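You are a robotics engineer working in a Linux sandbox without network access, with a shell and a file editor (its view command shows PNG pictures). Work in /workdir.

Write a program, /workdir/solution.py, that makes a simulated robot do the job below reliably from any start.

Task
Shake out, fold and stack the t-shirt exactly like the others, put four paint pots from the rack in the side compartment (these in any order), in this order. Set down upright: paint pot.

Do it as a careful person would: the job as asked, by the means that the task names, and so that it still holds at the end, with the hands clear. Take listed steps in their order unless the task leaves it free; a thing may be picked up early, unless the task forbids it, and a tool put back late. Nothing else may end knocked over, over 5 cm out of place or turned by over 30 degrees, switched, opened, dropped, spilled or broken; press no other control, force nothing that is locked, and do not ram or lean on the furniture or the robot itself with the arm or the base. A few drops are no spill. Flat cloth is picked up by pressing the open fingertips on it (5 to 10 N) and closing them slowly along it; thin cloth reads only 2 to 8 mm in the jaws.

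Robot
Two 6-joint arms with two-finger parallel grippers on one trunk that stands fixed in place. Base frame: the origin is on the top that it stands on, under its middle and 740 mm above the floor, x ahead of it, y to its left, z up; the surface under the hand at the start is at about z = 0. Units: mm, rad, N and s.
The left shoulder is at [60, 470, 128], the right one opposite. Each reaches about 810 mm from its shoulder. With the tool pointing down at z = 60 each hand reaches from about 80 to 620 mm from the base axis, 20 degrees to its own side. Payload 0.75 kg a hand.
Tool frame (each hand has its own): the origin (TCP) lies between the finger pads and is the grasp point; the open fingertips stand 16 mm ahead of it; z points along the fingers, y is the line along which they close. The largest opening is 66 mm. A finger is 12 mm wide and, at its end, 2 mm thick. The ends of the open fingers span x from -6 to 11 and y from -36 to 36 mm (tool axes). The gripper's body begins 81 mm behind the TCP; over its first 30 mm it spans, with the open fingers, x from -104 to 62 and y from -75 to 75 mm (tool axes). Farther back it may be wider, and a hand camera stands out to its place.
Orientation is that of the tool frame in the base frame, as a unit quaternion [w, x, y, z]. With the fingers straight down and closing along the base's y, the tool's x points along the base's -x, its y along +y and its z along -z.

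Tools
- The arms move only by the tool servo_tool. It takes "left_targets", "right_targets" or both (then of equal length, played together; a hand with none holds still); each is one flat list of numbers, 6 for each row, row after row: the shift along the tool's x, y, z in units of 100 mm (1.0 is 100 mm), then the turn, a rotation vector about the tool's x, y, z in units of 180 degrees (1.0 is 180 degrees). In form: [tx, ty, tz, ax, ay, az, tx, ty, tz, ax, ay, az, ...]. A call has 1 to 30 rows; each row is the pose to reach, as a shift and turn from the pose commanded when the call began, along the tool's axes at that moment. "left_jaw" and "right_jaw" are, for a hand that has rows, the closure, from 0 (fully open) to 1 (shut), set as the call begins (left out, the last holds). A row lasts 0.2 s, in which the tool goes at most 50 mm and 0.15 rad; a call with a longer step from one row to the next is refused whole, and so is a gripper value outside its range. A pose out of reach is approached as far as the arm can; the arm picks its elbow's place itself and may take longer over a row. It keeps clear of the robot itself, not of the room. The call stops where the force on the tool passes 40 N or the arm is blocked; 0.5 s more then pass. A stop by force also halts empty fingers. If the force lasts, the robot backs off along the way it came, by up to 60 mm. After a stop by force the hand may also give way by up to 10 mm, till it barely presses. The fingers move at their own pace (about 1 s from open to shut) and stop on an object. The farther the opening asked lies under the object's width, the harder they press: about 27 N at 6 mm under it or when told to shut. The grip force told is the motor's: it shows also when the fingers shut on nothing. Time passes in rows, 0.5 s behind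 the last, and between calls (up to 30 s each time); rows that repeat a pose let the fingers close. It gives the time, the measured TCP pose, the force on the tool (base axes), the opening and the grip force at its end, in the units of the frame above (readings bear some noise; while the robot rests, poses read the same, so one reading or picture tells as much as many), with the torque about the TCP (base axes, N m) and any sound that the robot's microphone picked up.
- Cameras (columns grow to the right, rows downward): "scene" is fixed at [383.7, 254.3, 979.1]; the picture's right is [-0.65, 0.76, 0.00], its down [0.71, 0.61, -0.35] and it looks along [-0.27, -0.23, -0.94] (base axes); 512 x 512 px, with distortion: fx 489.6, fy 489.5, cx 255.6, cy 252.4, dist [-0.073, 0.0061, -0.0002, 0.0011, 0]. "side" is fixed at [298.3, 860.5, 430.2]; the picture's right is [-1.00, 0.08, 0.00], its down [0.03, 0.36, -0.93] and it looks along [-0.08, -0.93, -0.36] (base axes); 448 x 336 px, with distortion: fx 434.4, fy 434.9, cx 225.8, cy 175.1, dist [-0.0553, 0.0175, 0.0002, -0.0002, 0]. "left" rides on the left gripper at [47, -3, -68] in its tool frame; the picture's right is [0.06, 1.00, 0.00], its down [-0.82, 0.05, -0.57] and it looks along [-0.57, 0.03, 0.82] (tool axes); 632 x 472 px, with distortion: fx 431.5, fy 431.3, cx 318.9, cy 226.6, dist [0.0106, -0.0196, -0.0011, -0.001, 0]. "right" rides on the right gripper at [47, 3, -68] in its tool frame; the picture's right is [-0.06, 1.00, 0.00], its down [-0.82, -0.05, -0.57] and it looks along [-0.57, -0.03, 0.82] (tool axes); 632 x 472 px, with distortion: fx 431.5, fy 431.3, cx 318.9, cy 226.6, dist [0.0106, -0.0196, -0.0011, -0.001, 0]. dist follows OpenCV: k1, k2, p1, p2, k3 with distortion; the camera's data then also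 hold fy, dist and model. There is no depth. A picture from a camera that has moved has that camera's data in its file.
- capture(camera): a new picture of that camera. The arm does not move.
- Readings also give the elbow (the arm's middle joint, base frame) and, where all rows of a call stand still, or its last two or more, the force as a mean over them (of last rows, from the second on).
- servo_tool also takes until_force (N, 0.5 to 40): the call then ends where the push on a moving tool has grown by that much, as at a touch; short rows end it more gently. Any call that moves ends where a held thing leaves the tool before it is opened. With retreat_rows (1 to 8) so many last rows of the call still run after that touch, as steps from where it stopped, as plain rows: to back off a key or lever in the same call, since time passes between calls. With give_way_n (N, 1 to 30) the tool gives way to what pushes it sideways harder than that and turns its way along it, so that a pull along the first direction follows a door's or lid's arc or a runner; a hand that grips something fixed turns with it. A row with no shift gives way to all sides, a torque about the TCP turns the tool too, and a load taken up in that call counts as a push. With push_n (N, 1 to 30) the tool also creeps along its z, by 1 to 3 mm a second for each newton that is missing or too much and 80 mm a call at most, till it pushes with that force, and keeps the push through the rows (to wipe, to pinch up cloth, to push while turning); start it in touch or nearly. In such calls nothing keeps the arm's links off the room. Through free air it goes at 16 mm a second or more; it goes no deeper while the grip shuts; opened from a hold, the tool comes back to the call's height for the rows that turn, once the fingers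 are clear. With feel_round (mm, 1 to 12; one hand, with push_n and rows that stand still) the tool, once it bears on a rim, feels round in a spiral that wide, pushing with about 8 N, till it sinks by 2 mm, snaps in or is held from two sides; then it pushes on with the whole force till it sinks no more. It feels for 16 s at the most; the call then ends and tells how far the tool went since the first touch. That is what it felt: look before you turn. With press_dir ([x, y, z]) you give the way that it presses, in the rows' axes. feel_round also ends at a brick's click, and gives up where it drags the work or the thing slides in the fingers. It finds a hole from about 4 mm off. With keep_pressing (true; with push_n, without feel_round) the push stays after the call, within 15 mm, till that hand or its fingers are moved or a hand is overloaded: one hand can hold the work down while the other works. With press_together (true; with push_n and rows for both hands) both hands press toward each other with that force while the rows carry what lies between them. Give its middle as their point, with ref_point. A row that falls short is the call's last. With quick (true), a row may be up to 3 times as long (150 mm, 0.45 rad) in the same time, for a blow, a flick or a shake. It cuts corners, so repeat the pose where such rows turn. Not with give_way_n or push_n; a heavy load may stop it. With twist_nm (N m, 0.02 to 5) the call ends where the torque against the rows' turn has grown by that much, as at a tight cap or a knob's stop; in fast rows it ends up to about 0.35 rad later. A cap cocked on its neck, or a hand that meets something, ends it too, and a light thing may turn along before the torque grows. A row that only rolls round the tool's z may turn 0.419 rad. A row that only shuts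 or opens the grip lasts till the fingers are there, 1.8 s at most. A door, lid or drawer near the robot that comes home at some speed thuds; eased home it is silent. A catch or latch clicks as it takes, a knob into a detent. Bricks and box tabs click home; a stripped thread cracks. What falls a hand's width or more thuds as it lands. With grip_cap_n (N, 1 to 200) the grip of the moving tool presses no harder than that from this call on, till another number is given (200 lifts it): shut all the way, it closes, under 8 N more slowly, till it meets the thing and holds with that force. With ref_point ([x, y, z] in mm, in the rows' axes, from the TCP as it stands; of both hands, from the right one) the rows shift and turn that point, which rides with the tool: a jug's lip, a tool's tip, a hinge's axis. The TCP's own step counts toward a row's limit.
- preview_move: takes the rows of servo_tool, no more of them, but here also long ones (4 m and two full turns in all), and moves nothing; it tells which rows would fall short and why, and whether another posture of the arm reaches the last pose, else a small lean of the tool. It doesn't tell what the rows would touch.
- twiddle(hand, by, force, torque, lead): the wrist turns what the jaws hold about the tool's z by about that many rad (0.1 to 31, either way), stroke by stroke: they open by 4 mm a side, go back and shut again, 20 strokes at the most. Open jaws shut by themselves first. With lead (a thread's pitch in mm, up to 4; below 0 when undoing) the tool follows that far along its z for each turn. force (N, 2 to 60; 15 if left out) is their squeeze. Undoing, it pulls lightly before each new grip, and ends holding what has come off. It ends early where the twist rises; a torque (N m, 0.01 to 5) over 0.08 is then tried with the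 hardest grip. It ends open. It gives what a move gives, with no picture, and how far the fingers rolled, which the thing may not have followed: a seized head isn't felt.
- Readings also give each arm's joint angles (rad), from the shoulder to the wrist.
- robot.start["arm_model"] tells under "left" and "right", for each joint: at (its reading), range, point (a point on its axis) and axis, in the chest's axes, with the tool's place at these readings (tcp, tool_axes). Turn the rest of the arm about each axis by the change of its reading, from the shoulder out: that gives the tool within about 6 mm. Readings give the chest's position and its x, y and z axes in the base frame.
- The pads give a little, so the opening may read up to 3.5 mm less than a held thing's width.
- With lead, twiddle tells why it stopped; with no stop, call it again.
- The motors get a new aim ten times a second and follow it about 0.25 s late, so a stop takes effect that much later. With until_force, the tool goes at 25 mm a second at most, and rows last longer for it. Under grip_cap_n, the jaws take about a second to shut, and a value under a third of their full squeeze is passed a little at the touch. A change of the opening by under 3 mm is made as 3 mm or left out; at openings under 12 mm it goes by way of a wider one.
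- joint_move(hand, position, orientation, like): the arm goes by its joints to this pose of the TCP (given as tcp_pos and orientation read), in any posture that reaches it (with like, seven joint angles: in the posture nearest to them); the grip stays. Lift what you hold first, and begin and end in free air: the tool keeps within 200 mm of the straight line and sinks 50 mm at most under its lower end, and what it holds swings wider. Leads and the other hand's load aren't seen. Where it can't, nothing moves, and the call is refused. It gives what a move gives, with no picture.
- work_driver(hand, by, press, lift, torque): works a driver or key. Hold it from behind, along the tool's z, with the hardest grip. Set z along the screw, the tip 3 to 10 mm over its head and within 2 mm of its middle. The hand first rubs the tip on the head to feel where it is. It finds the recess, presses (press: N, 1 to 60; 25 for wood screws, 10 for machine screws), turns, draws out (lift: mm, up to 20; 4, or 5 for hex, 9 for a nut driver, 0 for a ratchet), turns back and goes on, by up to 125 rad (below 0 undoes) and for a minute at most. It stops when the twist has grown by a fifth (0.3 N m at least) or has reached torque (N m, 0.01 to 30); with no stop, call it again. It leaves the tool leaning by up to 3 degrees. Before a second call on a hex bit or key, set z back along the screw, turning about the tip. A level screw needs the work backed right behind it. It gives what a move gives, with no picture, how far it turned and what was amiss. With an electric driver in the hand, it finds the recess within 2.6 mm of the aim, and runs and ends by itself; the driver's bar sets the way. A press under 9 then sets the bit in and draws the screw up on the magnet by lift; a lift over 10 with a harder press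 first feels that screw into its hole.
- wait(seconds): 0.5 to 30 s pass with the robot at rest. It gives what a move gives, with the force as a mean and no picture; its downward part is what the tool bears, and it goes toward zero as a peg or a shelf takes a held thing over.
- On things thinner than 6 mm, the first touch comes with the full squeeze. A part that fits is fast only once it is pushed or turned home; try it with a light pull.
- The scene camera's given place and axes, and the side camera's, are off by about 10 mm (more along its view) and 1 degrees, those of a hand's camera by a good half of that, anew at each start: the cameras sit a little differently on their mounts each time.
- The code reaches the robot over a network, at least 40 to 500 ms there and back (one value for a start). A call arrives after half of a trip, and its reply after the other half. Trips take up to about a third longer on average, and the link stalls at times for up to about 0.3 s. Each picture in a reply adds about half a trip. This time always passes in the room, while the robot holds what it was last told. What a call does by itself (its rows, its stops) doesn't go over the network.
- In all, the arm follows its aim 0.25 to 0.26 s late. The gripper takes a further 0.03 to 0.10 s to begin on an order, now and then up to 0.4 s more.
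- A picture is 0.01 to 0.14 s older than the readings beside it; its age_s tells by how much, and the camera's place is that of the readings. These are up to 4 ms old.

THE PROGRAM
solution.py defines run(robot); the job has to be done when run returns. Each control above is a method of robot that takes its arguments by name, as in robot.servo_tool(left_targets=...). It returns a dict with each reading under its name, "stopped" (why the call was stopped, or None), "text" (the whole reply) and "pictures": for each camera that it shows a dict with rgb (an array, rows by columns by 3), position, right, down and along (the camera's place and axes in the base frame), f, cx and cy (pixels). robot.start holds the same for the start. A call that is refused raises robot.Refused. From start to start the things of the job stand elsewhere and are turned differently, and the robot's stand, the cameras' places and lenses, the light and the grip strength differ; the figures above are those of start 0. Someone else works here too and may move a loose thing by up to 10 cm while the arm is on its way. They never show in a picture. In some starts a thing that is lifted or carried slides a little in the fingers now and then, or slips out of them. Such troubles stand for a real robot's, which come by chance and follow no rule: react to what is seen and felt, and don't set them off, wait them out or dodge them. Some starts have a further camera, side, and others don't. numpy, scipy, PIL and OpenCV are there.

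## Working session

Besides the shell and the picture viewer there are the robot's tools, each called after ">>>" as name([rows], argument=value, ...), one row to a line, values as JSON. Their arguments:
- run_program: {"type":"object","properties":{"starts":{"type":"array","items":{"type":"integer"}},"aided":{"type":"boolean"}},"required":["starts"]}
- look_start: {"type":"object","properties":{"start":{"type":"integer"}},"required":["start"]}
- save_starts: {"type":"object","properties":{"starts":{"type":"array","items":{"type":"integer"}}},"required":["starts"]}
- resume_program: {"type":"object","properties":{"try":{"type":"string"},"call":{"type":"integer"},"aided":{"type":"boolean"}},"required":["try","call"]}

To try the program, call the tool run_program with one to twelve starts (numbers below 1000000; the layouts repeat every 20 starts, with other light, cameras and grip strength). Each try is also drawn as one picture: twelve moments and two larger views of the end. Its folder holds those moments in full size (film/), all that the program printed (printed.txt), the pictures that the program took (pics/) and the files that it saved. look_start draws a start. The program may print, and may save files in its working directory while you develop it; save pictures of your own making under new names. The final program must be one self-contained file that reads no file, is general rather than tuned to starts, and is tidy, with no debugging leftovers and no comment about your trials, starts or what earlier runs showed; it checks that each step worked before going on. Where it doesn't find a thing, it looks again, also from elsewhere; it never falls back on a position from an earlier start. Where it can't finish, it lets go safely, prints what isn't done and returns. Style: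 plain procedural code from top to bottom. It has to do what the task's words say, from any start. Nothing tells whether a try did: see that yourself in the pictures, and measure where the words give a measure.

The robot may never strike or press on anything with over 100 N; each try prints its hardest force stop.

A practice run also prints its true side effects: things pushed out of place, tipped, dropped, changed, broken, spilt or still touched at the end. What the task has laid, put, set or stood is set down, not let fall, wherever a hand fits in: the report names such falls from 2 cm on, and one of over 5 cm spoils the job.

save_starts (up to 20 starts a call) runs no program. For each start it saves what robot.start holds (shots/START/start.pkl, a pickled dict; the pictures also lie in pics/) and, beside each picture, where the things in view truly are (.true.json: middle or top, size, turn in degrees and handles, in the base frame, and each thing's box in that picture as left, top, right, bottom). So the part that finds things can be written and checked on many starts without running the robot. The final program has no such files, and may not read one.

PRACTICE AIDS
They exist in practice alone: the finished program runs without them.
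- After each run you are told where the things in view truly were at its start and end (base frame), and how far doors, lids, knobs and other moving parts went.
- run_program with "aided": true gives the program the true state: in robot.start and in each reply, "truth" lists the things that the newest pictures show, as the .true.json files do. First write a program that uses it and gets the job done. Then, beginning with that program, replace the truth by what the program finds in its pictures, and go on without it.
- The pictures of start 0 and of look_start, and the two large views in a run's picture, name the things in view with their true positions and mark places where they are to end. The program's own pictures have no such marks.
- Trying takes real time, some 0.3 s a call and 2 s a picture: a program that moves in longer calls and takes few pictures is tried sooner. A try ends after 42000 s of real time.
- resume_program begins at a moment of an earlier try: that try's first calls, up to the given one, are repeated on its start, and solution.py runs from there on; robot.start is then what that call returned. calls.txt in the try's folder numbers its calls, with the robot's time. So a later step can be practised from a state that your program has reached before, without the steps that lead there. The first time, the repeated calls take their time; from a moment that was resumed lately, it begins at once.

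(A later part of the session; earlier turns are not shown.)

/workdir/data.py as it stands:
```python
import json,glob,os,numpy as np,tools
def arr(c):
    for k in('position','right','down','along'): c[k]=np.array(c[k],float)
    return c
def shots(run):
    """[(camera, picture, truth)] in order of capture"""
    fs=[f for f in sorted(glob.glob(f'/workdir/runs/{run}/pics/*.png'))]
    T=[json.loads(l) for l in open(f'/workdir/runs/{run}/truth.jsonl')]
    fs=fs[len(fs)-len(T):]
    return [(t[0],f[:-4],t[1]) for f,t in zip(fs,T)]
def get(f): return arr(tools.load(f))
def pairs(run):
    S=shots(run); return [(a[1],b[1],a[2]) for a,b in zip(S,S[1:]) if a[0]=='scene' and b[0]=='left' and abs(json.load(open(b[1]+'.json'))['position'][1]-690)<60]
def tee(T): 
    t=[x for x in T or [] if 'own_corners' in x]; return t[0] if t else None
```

```bash
cd /workdir && cat parts/d_box.py parts/i_pots.py dbg.py build.py o_a.py; cat ov.py stk.py dry.py
```

```text
# ---------------------------------------------------------------- seeing the pile, the box and the pots

PILE_HALF, PILE_IN_BOX, PILE_TOP = np.array([107.5, 122.0]), np.array([47.0, 4.0]), 45.0
BOX_HALF, BOX_RIM, DIVIDER = np.array([171.0, 146.0]), 30.0, -79.5
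POT_RADIUS, POT_HEIGHT = 16.5, 48.0
CORNERS = np.array([[1, 1], [1, -1], [-1, -1], [-1, 1]])


def find_pile(scene):
    """The pile's frame: its middle, heading from the collar toward the fold. None if it is hidden."""
    cloth = sample(scene, is_cloth(scene["rgb"]) * 1.0, at_height(GRID, 30.0), outside=0.0) > 0.5
    cloth &= GRID[..., 1] < 30
    cloth = largest(ndimage.binary_opening(ndimage.binary_closing(cloth, iterations=2), iterations=2))
    if area(cloth) < 25000:
        return None
    middle, size, angle = cv2.minAreaRect(GRID[cloth].astype(np.float32))
    if not all(195 < side < 290 for side in size):
        return None
    sides = traced(PILE_HALF * CORNERS)
    sides = sides[np.min(np.abs(sides) - PILE_HALF, axis=1) < -25]
    return refine(cloth, np.ones_like(cloth), sides, np.r_[middle, wrap(angle, 90)])


def rim_score(camera):
    """A function that tells how well a frame of the box lies on its bright rim and divider."""
    steps = np.linspace(-0.9, 0.9, 25)
    lines = [(np.c_[across + 0 * steps, BOX_HALF[1] * steps], [1, 0]) for across in (-BOX_HALF[0], DIVIDER, BOX_HALF[0])]
    lines += [(np.c_[BOX_HALF[0] * steps, along + 0 * steps], [0, 1]) for along in (-BOX_HALF[1], BOX_HALF[1])]
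    points = np.vstack([line for line, _ in lines])
    normals = np.repeat([normal for _, normal in lines], len(steps), axis=0)
    light = np.log(camera["rgb"].mean(2) + 10)

    def score(frame):
        before, on, after = (sample(camera, light, at_height(placed(frame, points + k * normals), BOX_RIM))
                             for k in (-4, 0, 4))
        return np.nan_to_num(np.clip(on - np.maximum(before, after), -0.05, 0.15)).mean()

    return score


def find_box(scene, pile):
    """The frame of the box round the pile; its side compartment lies at negative across."""
    def near_pile(x, y, angle):
        return np.r_[placed(np.r_[pile[:2] + [x, y], angle], -PILE_IN_BOX), angle]

    score, shifts = rim_score(scene), np.arange(-10, 11, 2)
    return max((near_pile(x, y, pile[2] + turn) for x in shifts for y in shifts for turn in np.arange(-8, 8.1, 0.75)),
               key=score)


def find_pot(camera, colour, pile):
    """Where the pot with this lid stands, or None."""
    lid = sample(camera, colour_mask(camera, colour) * 1.0, at_height(GRID, POT_HEIGHT + 2), outside=0.0)
    distance = CELL * np.linalg.norm(np.indices((31, 31)) - 15, axis=0)
    disc, ring = distance < 14, (distance > 24) & (distance < 30)
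    score = cv2.filter2D(lid, -1, disc / disc.sum() - 2 * ring / ring.sum())
    score[np.all(np.abs(local(pile, GRID)) < PILE_HALF, axis=-1) | (GRID[..., 0] > TABLE_EDGE)] = 0
    state['pot_score'] = score.max()  # DBG
    if score.max() < 0.85:
        return None
    best = GRID[np.unravel_index(np.argmax(score), score.shape)]
    return GRID[(lid > 0.5) & (np.linalg.norm(GRID - best, axis=-1) < 24)].mean(0)


def calibrate_hand(camera, tcp, turn):
    """A hand camera shifted so that it sees the ends of its wide open fingers where they are."""
    light = camera["rgb"].max(2)
    dark = ndimage.binary_opening(light < 0.33 * np.percentile(light, 80), iterations=2)
    ends, pixels = [], []
    for side in (-1, 1):
        corners = tcp + np.array([[5, 34 * side, 16], [-4.5, 33 * side, 16]]) @ turn.T
        window = np.linalg.norm(np.indices(dark.shape)[::-1].T - project(camera, corners).mean(0), axis=-1).T < 110
        finger = np.argwhere(largest(dark & window))[:, ::-1]
        if len(finger) < 500:
            return None
        for corner, outward in zip(corners, ([-0.7 * side, -0.7], [-side, 0.05])):
            extent = finger @ outward
            ends.append(corner)
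            pixels.append(finger[extent > extent.max() - 0.8].mean(0))

    def misfit(shift):
        return (project(corrected(camera, np.r_[shift, 0, 0, 0]), np.array(ends)) - pixels).ravel()

    shift = least_squares(misfit, np.zeros(3)).x
    state["hand_fix"] = (np.round(turn.T @ shift, 1), np.round(misfit(shift)))  # DBG
    return turn.T @ shift if np.abs(misfit(shift)).max() < 12 and np.linalg.norm(shift) < 25 else None


def measure_lid(camera, colour, expected):
    """The middle of a lid's top, from its outline in a close picture. None if it is not near the expected place."""
    parts, _ = ndimage.label(ndimage.binary_opening(colour_mask(camera, colour), iterations=3))
    blobs = [np.argwhere(parts == k)[:, ::-1] for k in 1 + np.flatnonzero(np.bincount(parts.ravel())[1:] > 2500)]
    if not blobs:
        return None
    blob = min(blobs, key=lambda blob: np.linalg.norm(blob.mean(0) - project(camera, expected)))
    outward = np.array([toward(angle) for angle in range(0, 181, 15)])
    circle = at_height(POT_RADIUS * np.array([toward(angle) for angle in range(0, 360, 5)]), 0.0)

    def misfit(middle):
        return (project(camera, middle + circle) @ outward.T).max(0) - (blob @ outward.T).max(0) - 0.5

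    middle = least_squares(misfit, expected).x
    state["lid_fit"] = (np.round(middle - expected, 1), np.round(np.abs(misfit(middle)).max(), 1))  # DBG
    return middle if np.abs(misfit(middle)).max() < 6 and np.linalg.norm(middle - expected) < 35 else None


# ---------------------------------------------------------------- the pots

COMPARTMENT, COMPARTMENT_HALF = np.array([-127.0, 0]), np.array([42.0, 144])
SLOTS = (46, -4, -54, -104, 100)
OUTLOOKS = ((170, -40, 300, 90, 0), (380, 10, 300, 60, 0))
BOX_FLOOR, GRASP_DEPTH, CARRY_HEIGHT = 4.0, 14.0, 108.0


def in_compartment(box, spot):
    return np.all(np.abs(local(box, spot) - COMPARTMENT) < COMPARTMENT_HALF - 8)


def hand_view():
    """The right hand's picture, with the camera placed by the wide open fingers that it sees."""
    camera = look("right")
    if "hand_shift" not in state:
        shift = calibrate_hand(camera, tcp("right"), tool_axes("right"))
        log('   hand', state.get('hand_fix'))  # DBG
        if shift is None:
            return camera
        state["hand_shift"] = shift
    return corrected(camera, np.r_[tool_axes("right") @ state["hand_shift"], 0, 0, 0])


def settle(place, step=25):
    """Moves the right hand's TCP to a place by its readings, which trail the command."""
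    go({"right": [state["goal"]["right"][:3] + place - tcp("right")]}, step=step)


def pick_pot(colour, spot, others):
    """Centres the right hand on a pot's lid by its camera and grips the pot."""
    def clearance(yaw):
        fingers = spot + np.outer([-42, 42], toward(yaw + 90))
        return min([40.0] + [np.linalg.norm(fingers - other, axis=1).min() for other in others])

    yaw = max((90, 45, 0, 135), key=clearance)
    go({"right": [(*spot, 190, yaw), (*spot, 94, yaw)]}, jaws={"right": 66})
    lid = measure_lid(hand_view(), colour, np.r_[spot, POT_HEIGHT + 5])
    log('   lid', colour, state.get('lid_fit'))  # DBG
    if lid is None:
        raise Setback(f"the {colour} pot is not where it was")
    settle(lid + [0, 0, 26])
    for depth in (GRASP_DEPTH, GRASP_DEPTH, GRASP_DEPTH, None):
        lid = measure_lid(hand_view(), colour, lid)
        if lid is None:
            raise Setback(f"the {colour} pot is not where it was")
        miss = lid - [0, 0, GRASP_DEPTH] - tcp("right")
        log('   lid', state.get('lid_fit'), 'miss', miss)  # DBG
        if depth is None or np.all(np.abs(miss) < [3, 3, 6]):
            break
        settle(lid - [0, 0, GRASP_DEPTH])
    grip({"right": 0}, grip_cap_n=18)
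    if not 25 < opening("right") < 38:
        raise Setback(f"the {colour} pot was not gripped")
    return POT_HEIGHT - (lid[2] - tcp("right")[2])


def place_pot(box, slot, height):
    """Carries the held pot, whose foot is this far below the TCP, round the pile to a slot and sets it down."""
    spot, entry = placed(box, [[COMPARTMENT[0], slot], [COMPARTMENT[0], -185]])
    x, y, z = state["goal"]["right"][:3]
    clear = np.array([x, y]) + 4 * toward(azimuth("right", (x, y)))
    go({"right": [(*clear, z + 20), (*clear, CARRY_HEIGHT), (*entry, CARRY_HEIGHT, 45), (*spot, CARRY_HEIGHT, box[2]),
                  (*spot, BOX_RIM + height + 8)]})
    if opening("right") < 25:
        raise Setback("the pot slipped from the fingers")
    score, across = rim_score(hand_view()), axes(box[2])[0]
    shift = max(range(-20, 21), key=lambda shift: score(box + np.r_[shift * across, 0]))
    log('   walls', shift, round(score(box + np.r_[shift * across, 0]), 3))  # DBG
    place = np.r_[spot + shift * across, BOX_FLOOR + height]
    settle(place + [0, 0, 20])
    press({"right": place})
    grip({"right": 48})
    go({"right": [(*state["goal"]["right"][:2], 150)]})


def survey_pots(pile):
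    """Where each pot stands; those that the scene camera misses are sought with the hand's camera."""
    park()
    scene = look("scene")
    pots = {colour: find_pot(scene, colour, pile) for colour in HUES}
    for outlook in OUTLOOKS:
        if any(spot is None for spot in pots.values()):
            go({"right": [outlook]})
            camera = look("right")
            pots = {colour: find_pot(camera, colour, pile) if spot is None else spot for colour, spot in pots.items()}
    log('POTS', pots)  # DBG
    return {colour: spot for colour, spot in pots.items() if spot is not None}


def move_pots(box, pile):
    """Puts the pots in the side compartment; returns the colours of those that are not there."""
    filled_slots = {}
    for _ in range(10):
        pots = survey_pots(pile)
        stowed = {colour: local(box, spot)[1] for colour, spot in pots.items() if in_compartment(box, spot)}
        waiting = [colour for colour in pots if colour not in stowed]
        taken = [*stowed.values(), *(slot for colour, slot in filled_slots.items() if colour not in pots)]
        free = [slot for slot in SLOTS if all(abs(slot - other) > 34 for other in taken)]
        if not waiting or not free:
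            break
        colour = max(waiting, key=lambda colour: pots[colour][1])
        try:
            place_pot(box, free[0], pick_pot(colour, pots[colour], [pots[other] for other in pots if other != colour]))
            filled_slots[colour] = free[0]
        except Setback as setback:
            log('SETBACK', setback)  # DBG
            grip({"right": 60})
            go({"right": [(*state["goal"]["right"][:2], 190)]})
    return [colour for colour in HUES if colour not in stowed]


"""development logging only"""
import numpy as np, json, os, time, pickle
np.set_printoptions(precision=1,suppress=True,linewidth=200,legacy='1.25')
_LOG=open('log.txt','a'); N=[0]; T=[time.time()]
def log(*a): _LOG.write(' '.join(str(np.round(x,2)) if isinstance(x,float) else str(x) for x in a)+'\n'); _LOG.flush()
def startno(): return int(os.getcwd().split('start')[-1].split('_')[0])
def runno(): return int(os.path.basename(os.getcwd()).split('_')[0])
def called(state,name,arguments,r):
    N[0]+=1; dt=time.time()-T[0]; T[0]=time.time()
    if name=='capture':
        c=arguments['camera']; t=[x for x in r.get('truth') or [] if 'own_corners' in x]
        log(f'#{N[0]} cap',c,*[f"TRUE {np.int32(x['own_corners']).tolist()} {np.int32(x['neck']).tolist()} {x['lies_open']} {x['top_z']}" for x in t])
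        with open('truth.jsonl','a') as f: f.write(json.dumps([c,r.get('truth'),N[0]])+'\n')
        return
    s=f"#{N[0]}[{dt:.0f}s] {name[:5]} t={r['clock']:.1f} {(r['stopped'] or '')[:90]}"
    for h in('left','right'):
        p=np.array(r[h+'_tcp_pos']); s+=f" | {h[0]} {np.round(p).astype(int)} e={np.round(p-state['goal'][h][:3]).astype(int)} F={np.int32(r[h+'_contact_force'])} w={r[h+'_gripper_width']}"
    log(s)
    with open('text.txt','a') as f: f.write(f'#{N[0]} '+r['text']+'\n')
def first_scene(robot):
    if robot.start['clock']==0: return robot.start['pictures']['scene']
    import glob,data; return data.get(sorted(glob.glob(f'/workdir/runs/*_start{startno()}/pics/000_scene.png'))[0][:-4])
"""python build.py [override.py | --final]: parts -> main.py and solution.py"""
import glob,sys,re
src=''.join(open(f).read() for f in sorted(glob.glob('/workdir/parts/*.py'))).rstrip()+'\n'
open('/workdir/main.py','w').write(src)
if sys.argv[1:]==['--final']:
    src=''.join(l for l in src.splitlines(True) if not l.rstrip().endswith('# DBG'))
elif sys.argv[1:]: src+='\n\n'+open(sys.argv[1]).read()
open('/workdir/solution.py','w').write(src)
def inspect():
    park(); peek(); go({'right': [(200, -200, 330, 0, -6)]}); look('right')
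def run(robot):
    prepare(robot); box, pile = locate_box()
    mask, known, face_up = survey(); name, fit, frame = recognise(mask, known); log('ROUND', name, fit, frame, area(mask))
    state['pics'] = True
    if area(mask) > 125000:
        fold_in_half(mask, frame)
    stack_shirt(*measure_half(), pile); inspect()
"""python ov.py RUN starts... : one tile per survey (scene + left cam merged)"""
import sys,re,json,numpy as np,cv2,os
from data import *; from tools import tile,save; import main as M
MM=3.6; X,Y=np.meshgrid(640-MM*np.arange(200),720-MM*np.arange(205),indexing='ij'); P=M.at_height(np.stack([X,Y],-1),4.)
def px(p): return (int((720-p[1])/MM),int((640-p[0])/MM))
def warp(c,P=P):
    uv=M.project(c,P).astype(np.float32); h,w=c['rgb'].shape[:2]
    return cv2.remap(c['rgb'],uv[...,0],uv[...,1],cv2.INTER_LINEAR),(uv[...,0]>0)&(uv[...,0]<w-1)&(uv[...,1]>0)&(uv[...,1]<h-1)
def surveys(run):
    S=shots(run); N=[json.loads(l)[2] for l in open(f'runs/{run}/truth.jsonl')]
    return [(n,a[1],b[1],a[2]) for n,a,b in zip(N,S,S[1:]) if a[0]=='scene' and b[0]=='left']
def merged(run,a,b,P=P):
    sc=M.corrected(get(a),np.load(f'runs/{run}/fix.npy')); lf=get(b)
    view=M.from_above(sc,M.classify(sc)); known=M.ndimage.binary_erosion(M.ndimage.binary_closing(view!=0),iterations=2)
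    lf=M.register(lf,M.classify(lf),M.rim_of(M.silhouette(view),known))
    A,ok=warp(sc,P); B,_=warp(lf,P); return np.ascontiguousarray(np.where(ok[...,None],A,B))
if __name__=='__main__':
    ims=[]; W=int(os.environ.get('W',9))
    for s in sys.argv[2:]:
        run=f'{sys.argv[1]}_start{s}'; L=open(f'runs/{run}/log.txt').read().split('\n'); row=[]
        for n,a,b,T in surveys(run)[1:]:
            im=merged(run,a,b); t=tee(T)
            if t:
                for k,p in zip('HhsSN',t['own_corners']+[t['neck']]): cv2.putText(im,k,tuple(np.add(px(p),(-4,4))),0,.4,(255,255,0),1)
            i=[k for k,l in enumerate(L) if l.startswith(f'#{n+1} cap')][0]; txt=' '.join(l for l in L[i+1:i+3] if not l.startswith('#') and 'fits' not in l)
            lab=txt.replace('ROUND ','').replace('by the sleeves','D').replace('by sleeve +1','C').replace('by sleeve -1','B').strip()[:4]
            cv2.putText(im,f'{s} #{n} {lab}',(2,196),0,.42,(255,0,0),1); row.append(im)
        ims+=row+[0*row[0]]*(-len(row)%W)
    save(os.environ.get('O','v/a.png'),tile(ims,W))
"""python stk.py RUN starts : half state + stacked views"""
import sys,re,json,glob,subprocess,numpy as np,cv2,os,main as M
from data import *; from tools import tile,save; import ov
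MM=1.15; ims=[]
def grid(x0,x1,y0,y1,z):
    X,Y=np.meshgrid(np.arange(x1,x0,-MM),np.arange(y1,y0,-MM),indexing='ij'); return M.at_height(np.stack([X,Y],-1),z)
for s in sys.argv[2:]:
    run=f'{sys.argv[1]}_start{s}'; L=open(f'runs/{run}/log.txt').read().split('\n'); S=shots(run); N=[json.loads(l)[2] for l in open(f'runs/{run}/truth.jsonl')]
    by=dict(zip(N,S)); fix=np.load(f'runs/{run}/fix.npy')
    for i,l in enumerate(L):
        if not l.startswith('STACKED'): continue
        h=max(k for k in range(i) if L[k].startswith('HALF')); n=[int(re.match(r'#(\d+)',x).group(1)) for x in L[:h] if ' cap scene' in x][-1]
        im=ov.warp(M.corrected(get(by[n][1]),fix),grid(170,500,60,540,6))[0]; cv2.putText(im,f'{s} #{n}',(2,14),0,.5,(255,0,0),1); row=[im]
        n=[int(re.match(r'#(\d+)',x).group(1)) for x in L[i:] if ' cap scene' in x][0]; T=by[n][2]
        p=max([x for x in T if x.get('name',x.get('what'))=='folded t-shirt'] or [x for t in S[:S.index(by[n])] for x in t[2] or [] if x.get('name',x.get('what'))=='folded t-shirt'][-2:],key=lambda x:x['centre'][2]); fr=np.r_[p['centre'][:2],M.wrap(p['yaw'],90)]
        x1,y1=fr[0]+165,fr[1]+155; px=lambda p:(int((y1-p[1])/MM),int((x1-p[0])/MM))
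        im=ov.warp(M.corrected(get(by[n][1]),fix),grid(x1-330,x1,y1-310,y1,62))[0]; t=tee(T)
        for m,col in((0,(255,255,0)),(15,(255,0,0))): cv2.polylines(im,[np.int32([px(q) for q in M.placed(fr,(M.PILE_HALF+m)*M.CORNERS)])],True,col,1)
        if t: cv2.putText(im,f"top {t['top_z']} open {t['lies_open']}",(2,14),0,.45,(255,0,0),1)
        row.append(im); n=[int(re.match(r'#(\d+)',x).group(1)) for x in L[i:] if ' cap right' in x][0]
        row.append(cv2.resize(get(by[n][1])['rgb'][20:400,100:540],(332,287),interpolation=cv2.INTER_AREA))
        ims.append(np.hstack([r[:286] for r in row])[:,:1018])
save('v/a.png',np.uint8(np.clip(tile(ims,2 if len(ims)>1 else 1)*1.15,0,255)))
"""kinematic dry run: python dry.py RUN CAPINDEX  (fixed truth/pictures from that capture)"""
import sys,os,json,pickle,shutil,numpy as np
from scipy.spatial.transform import Rotation as Rot
sys.path.insert(0,'/workdir'); import tools
run,call=sys.argv[1],sys.argv[2]; s=int(run.split('start')[1].split('_')[0])
def arr(c):
    for k in('position','right','down','along'): c[k]=np.array(c[k])
    return c
class R:
    class Refused(Exception): pass
    def __init__(m):
        os.chdir('/workdir')
        m.st=pickle.load(open(f'/workdir/shots/{s%20}/start.pkl','rb')); m.start=dict(m.st); m.pose={}; m.t=1.
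        for h in('left','right'):
            q=m.st[h+'_orientation']; m.pose[h]=(np.array(m.st[h+'_tcp_pos']),Rot.from_quat([*q[1:],q[0]]).as_matrix())
        import data,ov
        S={n:(a,b) for n,a,b,T in ov.surveys(run)}; m.seq=[S[int(c)] for c in call.split(',')]; m.truth=[]; m.k=0; m.load=data.get
        m.start['truth']=m.truth; m.start['clock']=1.; m.w={'left':66,'right':66}
    def reply(m):
        r={k:v for k,v in m.st.items() if k not in('pictures','arm_model')}; r.update(clock=m.t,stopped=None,text='',truth=m.truth,pictures={})
        for h,(p,M) in m.pose.items():
            r[h+'_tcp_pos']=list(np.r_[p[:2],max(p[2]-10,18)]); r[h+'_orientation']=list(np.roll(Rot.from_matrix(M).as_quat(),1)); r[h+'_contact_force']=[0,0,max(0,28-p[2])*1.5]; r[h+'_gripper_width']=max(3.5,m.w[h])
        return r
    def servo_tool(m,**a):
        for h in m.pose:
            if h+'_targets' in a:
                rows=np.reshape(a[h+'_targets'],(-1,6)); assert len(rows)<=30; k=3 if a.get('quick') else 1
                P=np.vstack([[0,0,0],rows[:,:3]*100]); Q=Rot.from_rotvec(np.vstack([[0,0,0],rows[:,3:]*np.pi]))
                assert np.linalg.norm(np.diff(P,axis=0),axis=1).max()<=50*k and (Q[:-1].inv()*Q[1:]).magnitude().max()<=.15*k
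                p,M=m.pose[h]; m.pose[h]=(p+M@P[-1],M@Q[-1].as_matrix()); W=p+P@M.T; r=np.linalg.norm(W[:,:2]-[60,470 if h=='left' else -470],axis=1); k=np.argmin(r); r[k]<185 and open(d+'/log.txt','a').write(f'   NEAR {h} {np.int32(W[k])} r={r[k]:.0f}\n')
                if h+'_jaw' in a: m.w[h]=66*(1-a[h+'_jaw'])
        m.t+=.2*len(rows)+.8; return m.reply()
    def joint_move(m,hand,position,orientation,like=None):
        m.pose[hand]=(np.array(position),Rot.from_quat(np.roll(orientation,-1)).as_matrix()); m.t+=3; return m.reply()
    def wait(m,seconds): m.t+=seconds; return m.reply()
    def capture(m,camera): r=m.reply(); a,b=m.seq[min(m.k,len(m.seq)-1)]; r['pictures']={camera:m.load(a if camera=='scene' else b)}; m.k+=camera=='left'; return r
d=f'/tmp/{sys.argv[3] if len(sys.argv)>3 else 0}_start{s}'; shutil.rmtree(d,ignore_errors=True); os.makedirs(d); os.chdir(d)
import dbg; r=R(); os.chdir(d); r.start['clock']=0; import solution; solution.move_pots=lambda *a:[]; solution.check_unmoved=lambda:None; solution.run(r); print('robot time',r.t); print(''.join(l for l in open('log.txt') if not l.startswith('#') and 'press' not in l)[-3000:])
```

```bash
cd /workdir && for s in 20 21 22 23 24 25 26 27 28 29 30 31; do echo "== $s"; grep -E "ROUND|move |SETBACK|HALF|STACKED|far end|F hold" runs/032_start$s/log.txt | cut -c1-190 | head -40; done
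```

```text
== 20
ROUND None None area 30460.0 print 544.0 up False
ROUND None None area 53380.0 print 60.0 up False
   far end [236.1 231.5] 442 723
ROUND None None area 95460.0 print 8.0 up False
   far end [250.9 212. ] 457 708
ROUND None None area 91336.0 print 5828.0 up True
   far end [326.7 193.1] 472 715
ROUND None None area 91796.0 print 40.0 up False
   far end [234.9 239.2] 436 730
ROUND None None area 79236.0 print 36.0 up False
   far end [234.1 204.4] 467 697
ROUND by sleeve +1 [279.1 191.   47.2] area 102344.0 print 36.0 up False
   move stretch_and_lay 1 {'right': [502, 92, 51, 0], 'left': [204, 426, -16, 0]}
ROUND by the sleeves [639.3 278.7 171.3] area 122724.0 print 32.0 up True
  F hold [191.8 363.8 171.9] [403.7 157.7] [445.5 450.4] 716
HALF [225.7 300.6 174.1] False 56.0 89676.0 404 [-217  212 -253  172 -213  108 -214   90] [252 251 250 252 254 252 174 117 116] 17
SETBACK the shirt was not folded in half
ROUND None None area 89708.0 print 64.0 up False
ROUND None None area 53712.0 print 28.0 up False
   far end [191.  268.4] 416 750
ROUND None None area 63396.0 print 3840.0 up True
   far end [243. 186.] 484 681
ROUND by sleeve +1 [301.5 157.   49.1] area 99572.0 print 44.0 up False
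   move stretch_and_lay 1 {'right': [521, 81, 50, 0], 'left': [212, 367, -33, 0]}
ROUND by the sleeves [624.3 308.3 181.5] area 122104.0 print 1412.0 up True
  F hold [185.6 319.7 177.1] [415.5 133.7] [431.2 443.8] 701
HALF [207.2 309.5 174.9] False 56.0 103824.0 426 [-223  239 -231  145 -216  137 -222  134] [260 263 270 278 289 298 306 100  66] -16
SETBACK the shirt was not folded in half
== 21
ROUND None None area 29408.0 print 64.0 up False
ROUND None None area 55184.0 print 4.0 up False
   far end [168.8 185.8] 503 665
ROUND by sleeve -1 [253.4 449.9 324.5] area 101812.0 print 2908.0 up True
   move lay_by_side 1 {'right': [189, 207, 79, 0], 'left': [508, 52, -25, 0]}
ROUND flat [269.9  89.8  75.7] area 147476.0 print 32.0 up False
   move stretch_and_lay 1 {'right': [514, 120, 52, 0], 'left': [72, 235, -86, 0]}
ROUND by the sleeves [599.7 338.9 180.7] area 116592.0 print 36.0 up True
  F hold [179.3 355.4 171.8] [394.  169.5] [439.6 486.4] 722
HALF [193.8 303.6 176.8] False 60.0 99532.0 381 [-193  219 -238  150 -222  137 -230  129] [229 233 248 261 276 291 305 122  82] 30
SETBACK the shirt was not folded in half
ROUND None None area 99516.0 print 56.0 up False
ROUND None None area 59708.0 print 16.0 up False
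   far end [145.2 191.1] 506 667
ROUND by sleeve +1 [284.6 164.1  44.9] area 101572.0 print 72.0 up False
   move stretch_and_lay 1 {'right': [508, 57, 49, 0], 'left': [215, 403, -23, 0]}
ROUND by the sleeves [618.1 327.2 184.4] area 120052.0 print 4.0 up True
  F hold [186.  307.8 176.1] [414.4 144.2] [435.9 460.5] 709
HALF [218.9 312.8 169.5] False 48.0 111032.0 419 [-216  227 -232  193 -254  111 -261   92] [271 280 310 342 360 268 179 121 123] 30
SETBACK the shirt was not folded in half
== 22
ROUND None None area 30840.0 print 1856.0 up True
ROUND None None area 62116.0 print 5016.0 up True
   far end [262.4 196. ] 472 696
ROUND by sleeve -1 [259.6 466.9 326.5] area 108240.0 print 2144.0 up True
   move lay_by_side 1 {'right': [198, 214, 78, 0], 'left': [518, 91, -21, 0]}
ROUND by the sleeves [235.3  58.3  70.4] area 136940.0 print 24.0 up False
   move stretch_and_lay 1 {'right': [503, 99, 52, 0], 'left': [60, 253, -89, 0]}
ROUND by the sleeves [613.1 333.3 182. ] area 116700.0 print 80.0 up True
   move lay_by_side -1 {'right': [501, 77, 51, 0], 'left': [196, 184, -19, 0]}
ROUND by the sleeves [257.8  57.6  73.9] area 123008.0 print 16.0 up True
   move stretch_and_lay -1 {'right': [68, 246, 89, 0], 'left': [536, 106, -37, 0]}
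ROUND by the sleeves [639.1 297.7 178.3] area 122076.0 print 8.0 up True
  F hold [186.4 321.3 177.4] [417.3 140.2] [431.5 449.5] 707
HALF [210.6 303.2 173.6] True 980.0 84200.0 341 [-173  180 -201  237 -199  175 -172  176] [228 227 228 228 229 228 229 225 226] 2
STACKED
== 23
ROUND None None area 28588.0 print 364.0 up False
ROUND None None area 55688.0 print 24.0 up False
   far end [235.  213.2] 459 705
ROUND None None area 93120.0 print 4788.0 up True
   far end [226.2 183.4] 490 674
ROUND by sleeve -1 [260.6 439.6 325.5] area 96312.0 print 152.0 up False
   move lay_by_side 1 {'right': [221, 226, 76, 0], 'left': [507, 69, -28, 0]}
ROUND by the sleeves [237.1  57.7  72. ] area 127828.0 print 8892.0 up True
   move stretch_and_lay -1 {'right': [60, 248, 89, 0], 'left': [533, 152, -33, 0]}
ROUND by the sleeves [625.8 295.9 179.4] area 132992.0 print 8532.0 up True
  F hold [172.6 304.6 178. ] [406.1 139.8] [416.9 455.1] 701
SETBACK the shirt slipped from the fingers
ROUND None None area 54760.0 print 104.0 up False
ROUND None None area 56348.0 print 56.0 up False
   far end [152.4 207.4] 487 684
ROUND by sleeve +1 [279.9 158.5  46.4] area 109340.0 print 40.0 up False
   move stretch_and_lay 1 {'right': [529, 62, 48, 0], 'left': [200, 416, -21, 0]}
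ROUND by the sleeves [617.2 327.2 181. ] area 120080.0 print 208.0 up True
  F hold [188.6 342.9 174.1] [409.7 157.1] [442.7 477.3] 718
HALF [223.2 319.6 174.7] False 96.0 109100.0 428 [-219  231 -243  190 -243  101 -254   78] [266 277 309 340 336 245 160 119 120] 30
SETBACK the shirt was not folded in half
== 24
ROUND None None area 29432.0 print 228.0 up False
ROUND None None area 59068.0 print 16.0 up False
   far end [230.6 211.3] 462 702
ROUND None None area 83060.0 print 12.0 up False
SETBACK the fingers did not catch the cloth
ROUND None None area 83136.0 print 32.0 up False
   far end [236.3 198. ] 474 691
ROUND None None area 79196.0 print 96.0 up False
   far end [230.6 198.6] 474 690
ROUND None None area 84732.0 print 8624.0 up True
   far end [204.5 222.6] 457 708
ROUND None None area 67016.0 print 20.0 up False
   far end [199.4 231.6] 450 715
ROUND None None area 75724.0 print 0.0 up False
   far end [204.4 187.4] 491 673
ROUND None None area 78852.0 print 8.0 up False
   far end [221.5 191.8] 483 681
ROUND None None area 64816.0 print 4.0 up False
   far end [257.6 203.9] 465 702
ROUND None None area 79344.0 print 8.0 up False
   far end [253.4 182. ] 486 680
ROUND None None area 62620.0 print 32.0 up False
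   far end [251.4 215.1] 454 711
ROUND None None area 73728.0 print 160.0 up False
   far end [211.2 179.1] 498 666
ROUND None None area 83428.0 print 0.0 up False
   far end [239.  239.2] 432 731
SETBACK the shirt would not lie open
ROUND None None area 74856.0 print 40.0 up False
ROUND None None area 65872.0 print 48.0 up False
   far end [201.2 225.1] 456 709
ROUND None None area 67516.0 print 4.0 up False
   far end [226.4 205.8] 468 696
ROUND None None area 76668.0 print 24.0 up False
   far end [212.7 227.3] 451 714
ROUND None None area 84088.0 print 0.0 up False
   far end [160.2 189.7] 501 667
ROUND None None area 92912.0 print 8.0 up False
   far end [266.1 183.5] 484 685
ROUND None None area 75640.0 print 4.0 up False
== 25
ROUND None None area 29728.0 print 72.0 up False
ROUND None None area 56036.0 print 68.0 up False
   far end [205.7 183.8] 492 670
ROUND by sleeve -1 [256.6 466.5 326.2] area 108920.0 print 9164.0 up True
   move lay_by_side 1 {'right': [200, 214, 78, 0], 'left': [513, 78, -23, 0]}
SETBACK the fingers did not catch the cloth
ROUND by sleeve -1 [255.2 464.8 325.8] area 109264.0 print 9100.0 up True
   move lay_by_side 1 {'right': [202, 210, 78, 0], 'left': [509, 79, -23, 0]}
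ROUND by the sleeves [239.3  80.9  76.7] area 130340.0 print 48.0 up False
   move stretch_and_lay 1 {'right': [500, 130, 53, 0], 'left': [54, 261, -91, 0]}
ROUND by the sleeves [609.  372.2 184.6] area 121504.0 print 940.0 up True
  F hold [178.6 352.5 175.4] [405.5 193.6] [431.5 514.9] 748
HALF [204.3 317.8 175. ] True 7084.0 100516.0 398 [-208  224 -241  147 -234  138 -226  130] [243 243 251 261 270 281 289 107  63] -28
SETBACK the shirt was not folded in half
ROUND None None area 100504.0 print 7092.0 up True
ROUND None None area 62028.0 print 3656.0 up True
   far end [215.4 154.2] 519 643
ROUND by sleeve -1 [249.9 457.  326.3] area 103516.0 print 5264.0 up True
   move lay_by_side 1 {'right': [194, 210, 78, 0], 'left': [507, 75, -23, 0]}
ROUND by the sleeves [246.   76.8  74.2] area 137764.0 print 40.0 up False
   move stretch_and_lay 1 {'right': [512, 122, 52, 0], 'left': [54, 266, -91, 0]}
ROUND by the sleeves [615.1 347.4 181.8] area 122652.0 print 20.0 up True
  F hold [181.9 338.1 176.9] [412.5 177.5] [430.1 502.6] 737
HALF [209.4 290.3 179.4] False 32.0 110916.0 398 [-209  210 -243  248 -218  191 -224  107] [270 284 303 319 332 278 209 163 170] -30
SETBACK the shirt was not folded in half
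== 26
ROUND None None area 29900.0 print 20.0 up False
ROUND None None area 60352.0 print 4.0 up False
   far end [150.6 225.5] 474 701
ROUND None None area 62292.0 print 56.0 up False
   far end [185.3 194.2] 491 676
ROUND by sleeve -1 [266.3 464.  322.2] area 109212.0 print 44.0 up False
   move lay_by_side 1 {'right': [193, 220, 79, 0], 'left': [517, 70, -24, 0]}
ROUND by the sleeves [247.4  57.8  73.1] area 123332.0 print 8504.0 up True
   move stretch_and_lay -1 {'right': [70, 247, 89, 0], 'left': [533, 169, -32, 0]}
ROUND by the sleeves [621.2 342.4 186.6] area 136840.0 print 9612.0 up True
  F hold [164.5 308.5 177.4] [396.2 145.7] [411.1 468.9] 702
SETBACK the shirt slipped from the fingers
ROUND None None area 55788.0 print 2536.0 up True
ROUND None None area 59724.0 print 4916.0 up True
   far end [188.3 217.9] 468 700
ROUND None None area 111064.0 print 6000.0 up True
   far end [327.9 188.8] 475 711
ROUND None None area 101124.0 print 8.0 up False
   far end [284.3 225.9] 439 731
ROUND None None area 81408.0 print 4228.0 up True
   far end [276.8 206. ] 461 710
ROUND None None area 87804.0 print 16.0 up False
   far end [230.  261.9] 414 751
ROUND None None area 53208.0 print 28.0 up False
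   far end [265.2 236. ] 434 735
ROUND None None area 71036.0 print 16.0 up False
   far end [204.6 215.8] 461 701
ROUND None None area 67636.0 print 8.0 up False
   far end [223.9 173.9] 501 664
ROUND None None area 52728.0 print 6544.0 up True
   far end [220.2 279.9] 397 767
ROUND None None area 52928.0 print 52.0 up False
   far end [147.6 271.9] 430 747
ROUND None None area 63856.0 print 16.0 up False
   far end [194.7 297.9] 388 780
ROUND None None area 55596.0 print 0.0 up False
   far end [229.2 312.3] 365 800
ROUND None None area 52016.0 print 16.0 up False
   far end [271. 392.] 278 887
SETBACK the shirt would not lie open
== 27
ROUND None None area 29788.0 print 176.0 up False
ROUND None None area 45760.0 print 60.0 up False
   far end [217.4 276.9] 402 763
ROUND None None area 54144.0 print 7364.0 up True
   far end [330.7 249.1] 414 768
ROUND None None area 57568.0 print 56.0 up False
   far end [266.5 255.4] 413 754
ROUND None None area 59340.0 print 2152.0 up True
   far end [214.7 183.9] 492 672
ROUND None None area 75440.0 print 40.0 up False
   far end [220.  238.6] 439 726
ROUND None None area 56024.0 print 52.0 up False
   far end [291.7 209.4] 454 718
ROUND None None area 71076.0 print 24.0 up False
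   far end [271.7 211. ] 455 713
ROUND None None area 73020.0 print 492.0 up False
   far end [263.7 288. ] 380 785
ROUND None None area 50920.0 print 296.0 up False
   far end [272.6 223.5] 443 725
ROUND by sleeve +1 [272. 198.  43.] area 104808.0 print 2960.0 up True
   move stretch_and_lay 1 {'right': [492, 74, 51, 0], 'left': [208, 444, -9, 0]}
ROUND by the sleeves [612.6 356.3 182.9] area 115012.0 print 76.0 up False
   move lay_by_side -1 {'right': [483, 80, 52, 0], 'left': [216, 184, -21, 0]}
ROUND by the sleeves [251.5  51.3  74.8] area 116884.0 print 36.0 up False
   move stretch_and_lay 1 {'right': [532, 96, 50, 0], 'left': [60, 249, -89, 0]}
ROUND by the sleeves [613.8 306.7 176.7] area 126200.0 print 4960.0 up True
  F hold [162.5 337.4 173.9] [383.9 158.5] [417.4 474.3] 707
HALF [213.2 315.  169. ] True 6988.0 98860.0 393 [-200  205 -235  148 -229  126 -208  116] [240 246 258 269 281 292 274  96  87] 30
SETBACK the shirt was not folded in half
ROUND None None area 99000.0 print 7068.0 up True
ROUND None None area 60088.0 print 32.0 up False
   far end [278.5 216. ] 450 720
ROUND None None area 86976.0 print 1904.0 up True
   far end [252.8 187.8] 480 685
ROUND None None area 92512.0 print 24.0 up False
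   far end [245.3 193.7] 477 689
ROUND None None area 97040.0 print 10164.0 up True
   far end [287.1 187.7] 477 696
ROUND None None area 81348.0 print 16.0 up False
   far end [241.6 260.1] 412 752
== 28
ROUND None None area 30052.0 print 88.0 up False
ROUND None None area 58080.0 print 28.0 up False
   far end [305.9 220.9] 445 733
ROUND None None area 122760.0 print 48.0 up False
   far end [157.5 197.6] 495 675
ROUND by sleeve -1 [280.4 458.7 319.2] area 123760.0 print 12.0 up False
   move lay_by_side 1 {'right': [190, 212, 79, 0], 'left': [513, 56, -25, 0]}
ROUND flat [261.   89.1  76.1] area 151456.0 print 10204.0 up True
   move stretch_and_lay -1 {'right': [74, 237, 88, 0], 'left': [523, 125, -36, 0]}
ROUND by the sleeves [619.9 291.  176.2] area 136860.0 print 6600.0 up True
  F hold [167.3 326.3 175.3] [392.4 146.1] [418.2 462.4] 700
HALF [205.3 299.2 171.8] True 10412.0 88816.0 348 [-173  172 -193  197 -205  213 -187  169] [220 221 231 256 243 251 228 225 226] 4
STACKED
== 29
ROUND None None area 32108.0 print 844.0 up False
ROUND None None area 52588.0 print 48.0 up False
   far end [210.6 182. ] 494 669
SETBACK the fingers did not catch the cloth
ROUND None None area 55148.0 print 8.0 up False
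   far end [284.9 153.7] 508 663
SETBACK the fingers did not catch the cloth
ROUND None None area 67216.0 print 28.0 up False
   far end [116.1 171.8] 530 644
ROUND None None area 80352.0 print 6216.0 up True
SETBACK the fingers did not catch the cloth
ROUND None None area 92888.0 print 4400.0 up True
   far end [158.4 156.1] 532 634
SETBACK the fingers did not catch the cloth
ROUND None None area 71132.0 print 6156.0 up True
   far end [226.5 299.8] 378 788
ROUND None None area 67348.0 print 3280.0 up True
   far end [308.4 151.8] 513 670
SETBACK the fingers did not catch the cloth
ROUND None None area 61004.0 print 16.0 up False
   far end [181.8 182. ] 501 663
SETBACK the fingers did not catch the cloth
ROUND None None area 65728.0 print 4484.0 up True
   far end [228.8 156. ] 513 648
SETBACK the fingers did not catch the cloth
ROUND None None area 61460.0 print 7516.0 up True
   far end [162.3 212.3] 480 690
SETBACK the fingers did not catch the cloth
ROUND None None area 57996.0 print 28.0 up False
   far end [233.1 235.7] 436 727
SETBACK the fingers did not catch the cloth
ROUND None None area 50552.0 print 112.0 up False
   far end [233.9 183.5] 490 676
SETBACK the fingers did not catch the cloth
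ROUND None None area 71748.0 print 32.0 up False
   far end [257.2 283.1] 390 778
SETBACK the shirt would not lie open
ROUND None None area 50616.0 print 84.0 up False
ROUND None None area 90400.0 print 60.0 up False
   far end [320.7 135.7] 525 659
== 30
ROUND None None area 32104.0 print 624.0 up False
ROUND None None area 60108.0 print 36.0 up False
   far end [354.  174.8] 490 709
ROUND by sleeve -1 [269.2 482.1 322. ] area 120244.0 print 9352.0 up True
   move lay_by_side 1 {'right': [201, 229, 78, 0], 'left': [519, 77, -25, 0]}
ROUND flat [267.6  97.7  76.5] area 158668.0 print 44.0 up False
   move stretch_and_lay 1 {'right': [506, 126, 53, 0], 'left': [82, 250, -84, 0]}
ROUND by the sleeves [612.9 372.3 181.6] area 119076.0 print 56.0 up True
  F hold [181.6 377.6 176.7] [410.7 199.6] [428.7 509.7] 756
HALF [211.5 301.6 176.8] False 56.0 116436.0 425 [-223  229 -250  206 -219  119 -224   97] [286 295 324 351 379 292 193 132 137] 15
SETBACK the shirt was not folded in half
ROUND None None area 116440.0 print 52.0 up False
ROUND None None area 63816.0 print 24.0 up False
   far end [ 98.6 238. ] 483 709
ROUND None None area 80876.0 print 32.0 up False
   far end [240.3 213.4] 457 707
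ROUND None None area 75700.0 print 68.0 up False
   far end [297.1 258. ] 402 766
ROUND None None area 69396.0 print 6552.0 up True
   far end [244.2 252. ] 420 745
ROUND None None area 64868.0 print 36.0 up False
   far end [168.6 294. ] 396 772
ROUND None None area 57868.0 print 3940.0 up True
   far end [216.2 211.4] 467 699
ROUND None None area 70488.0 print 8.0 up False
   far end [228.9 200. ] 472 691
ROUND by sleeve +1 [305.4 182.8  46.9] area 103864.0 print 36.0 up False
   move stretch_and_lay 1 {'right': [525, 84, 49, 0], 'left': [233, 429, -13, 0]}
ROUND by the sleeves [622.7 356.8 183.2] area 119528.0 print 20.0 up True
  F hold [199.  352.2 178.8] [434.3 179.6] [441. 492.] 750
HALF [192.  349.2 171.8] False 68.0 127212.0 348 [-207  211 -226  190 -231  143 -223  162] [354 353 348 341 333 324 314 304 302] -1
SETBACK the shirt was not folded in half
== 31
ROUND None None area 30016.0 print 140.0 up False
ROUND None None area 64096.0 print 1672.0 up True
   far end [238.8 216. ] 456 709
ROUND None None area 45600.0 print 384.0 up False
   far end [207.8 225.8] 452 711
ROUND None None area 58520.0 print 4884.0 up True
   far end [217.3 179.9] 496 669
ROUND by sleeve -1 [242.3 431.8 329.4] area 101712.0 print 6564.0 up True
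   move lay_by_side 1 {'right': [195, 220, 78, 0], 'left': [510, 68, -25, 0]}
ROUND flat [254.9 106.2  75.5] area 154684.0 print 52.0 up False
   move stretch_and_lay 1 {'right': [506, 126, 53, 0], 'left': [64, 245, -88, 0]}
ROUND by the sleeves [612.6 342.2 183. ] area 116992.0 print 88.0 up True
  F hold [181.6 337.  177.7] [414.2 171.3] [426.6 484.5] 733
HALF [194.  298.1 171.8] True 10488.0 96120.0 356 [-177  178 -219  198 -228  221 -204  190] [219 222 238 267 255 262 244 225 218] 8
STACKED
```

```bash
cd /workdir && W=8 python ov.py 032 22 23 28 31
```

```text
(no output)
```

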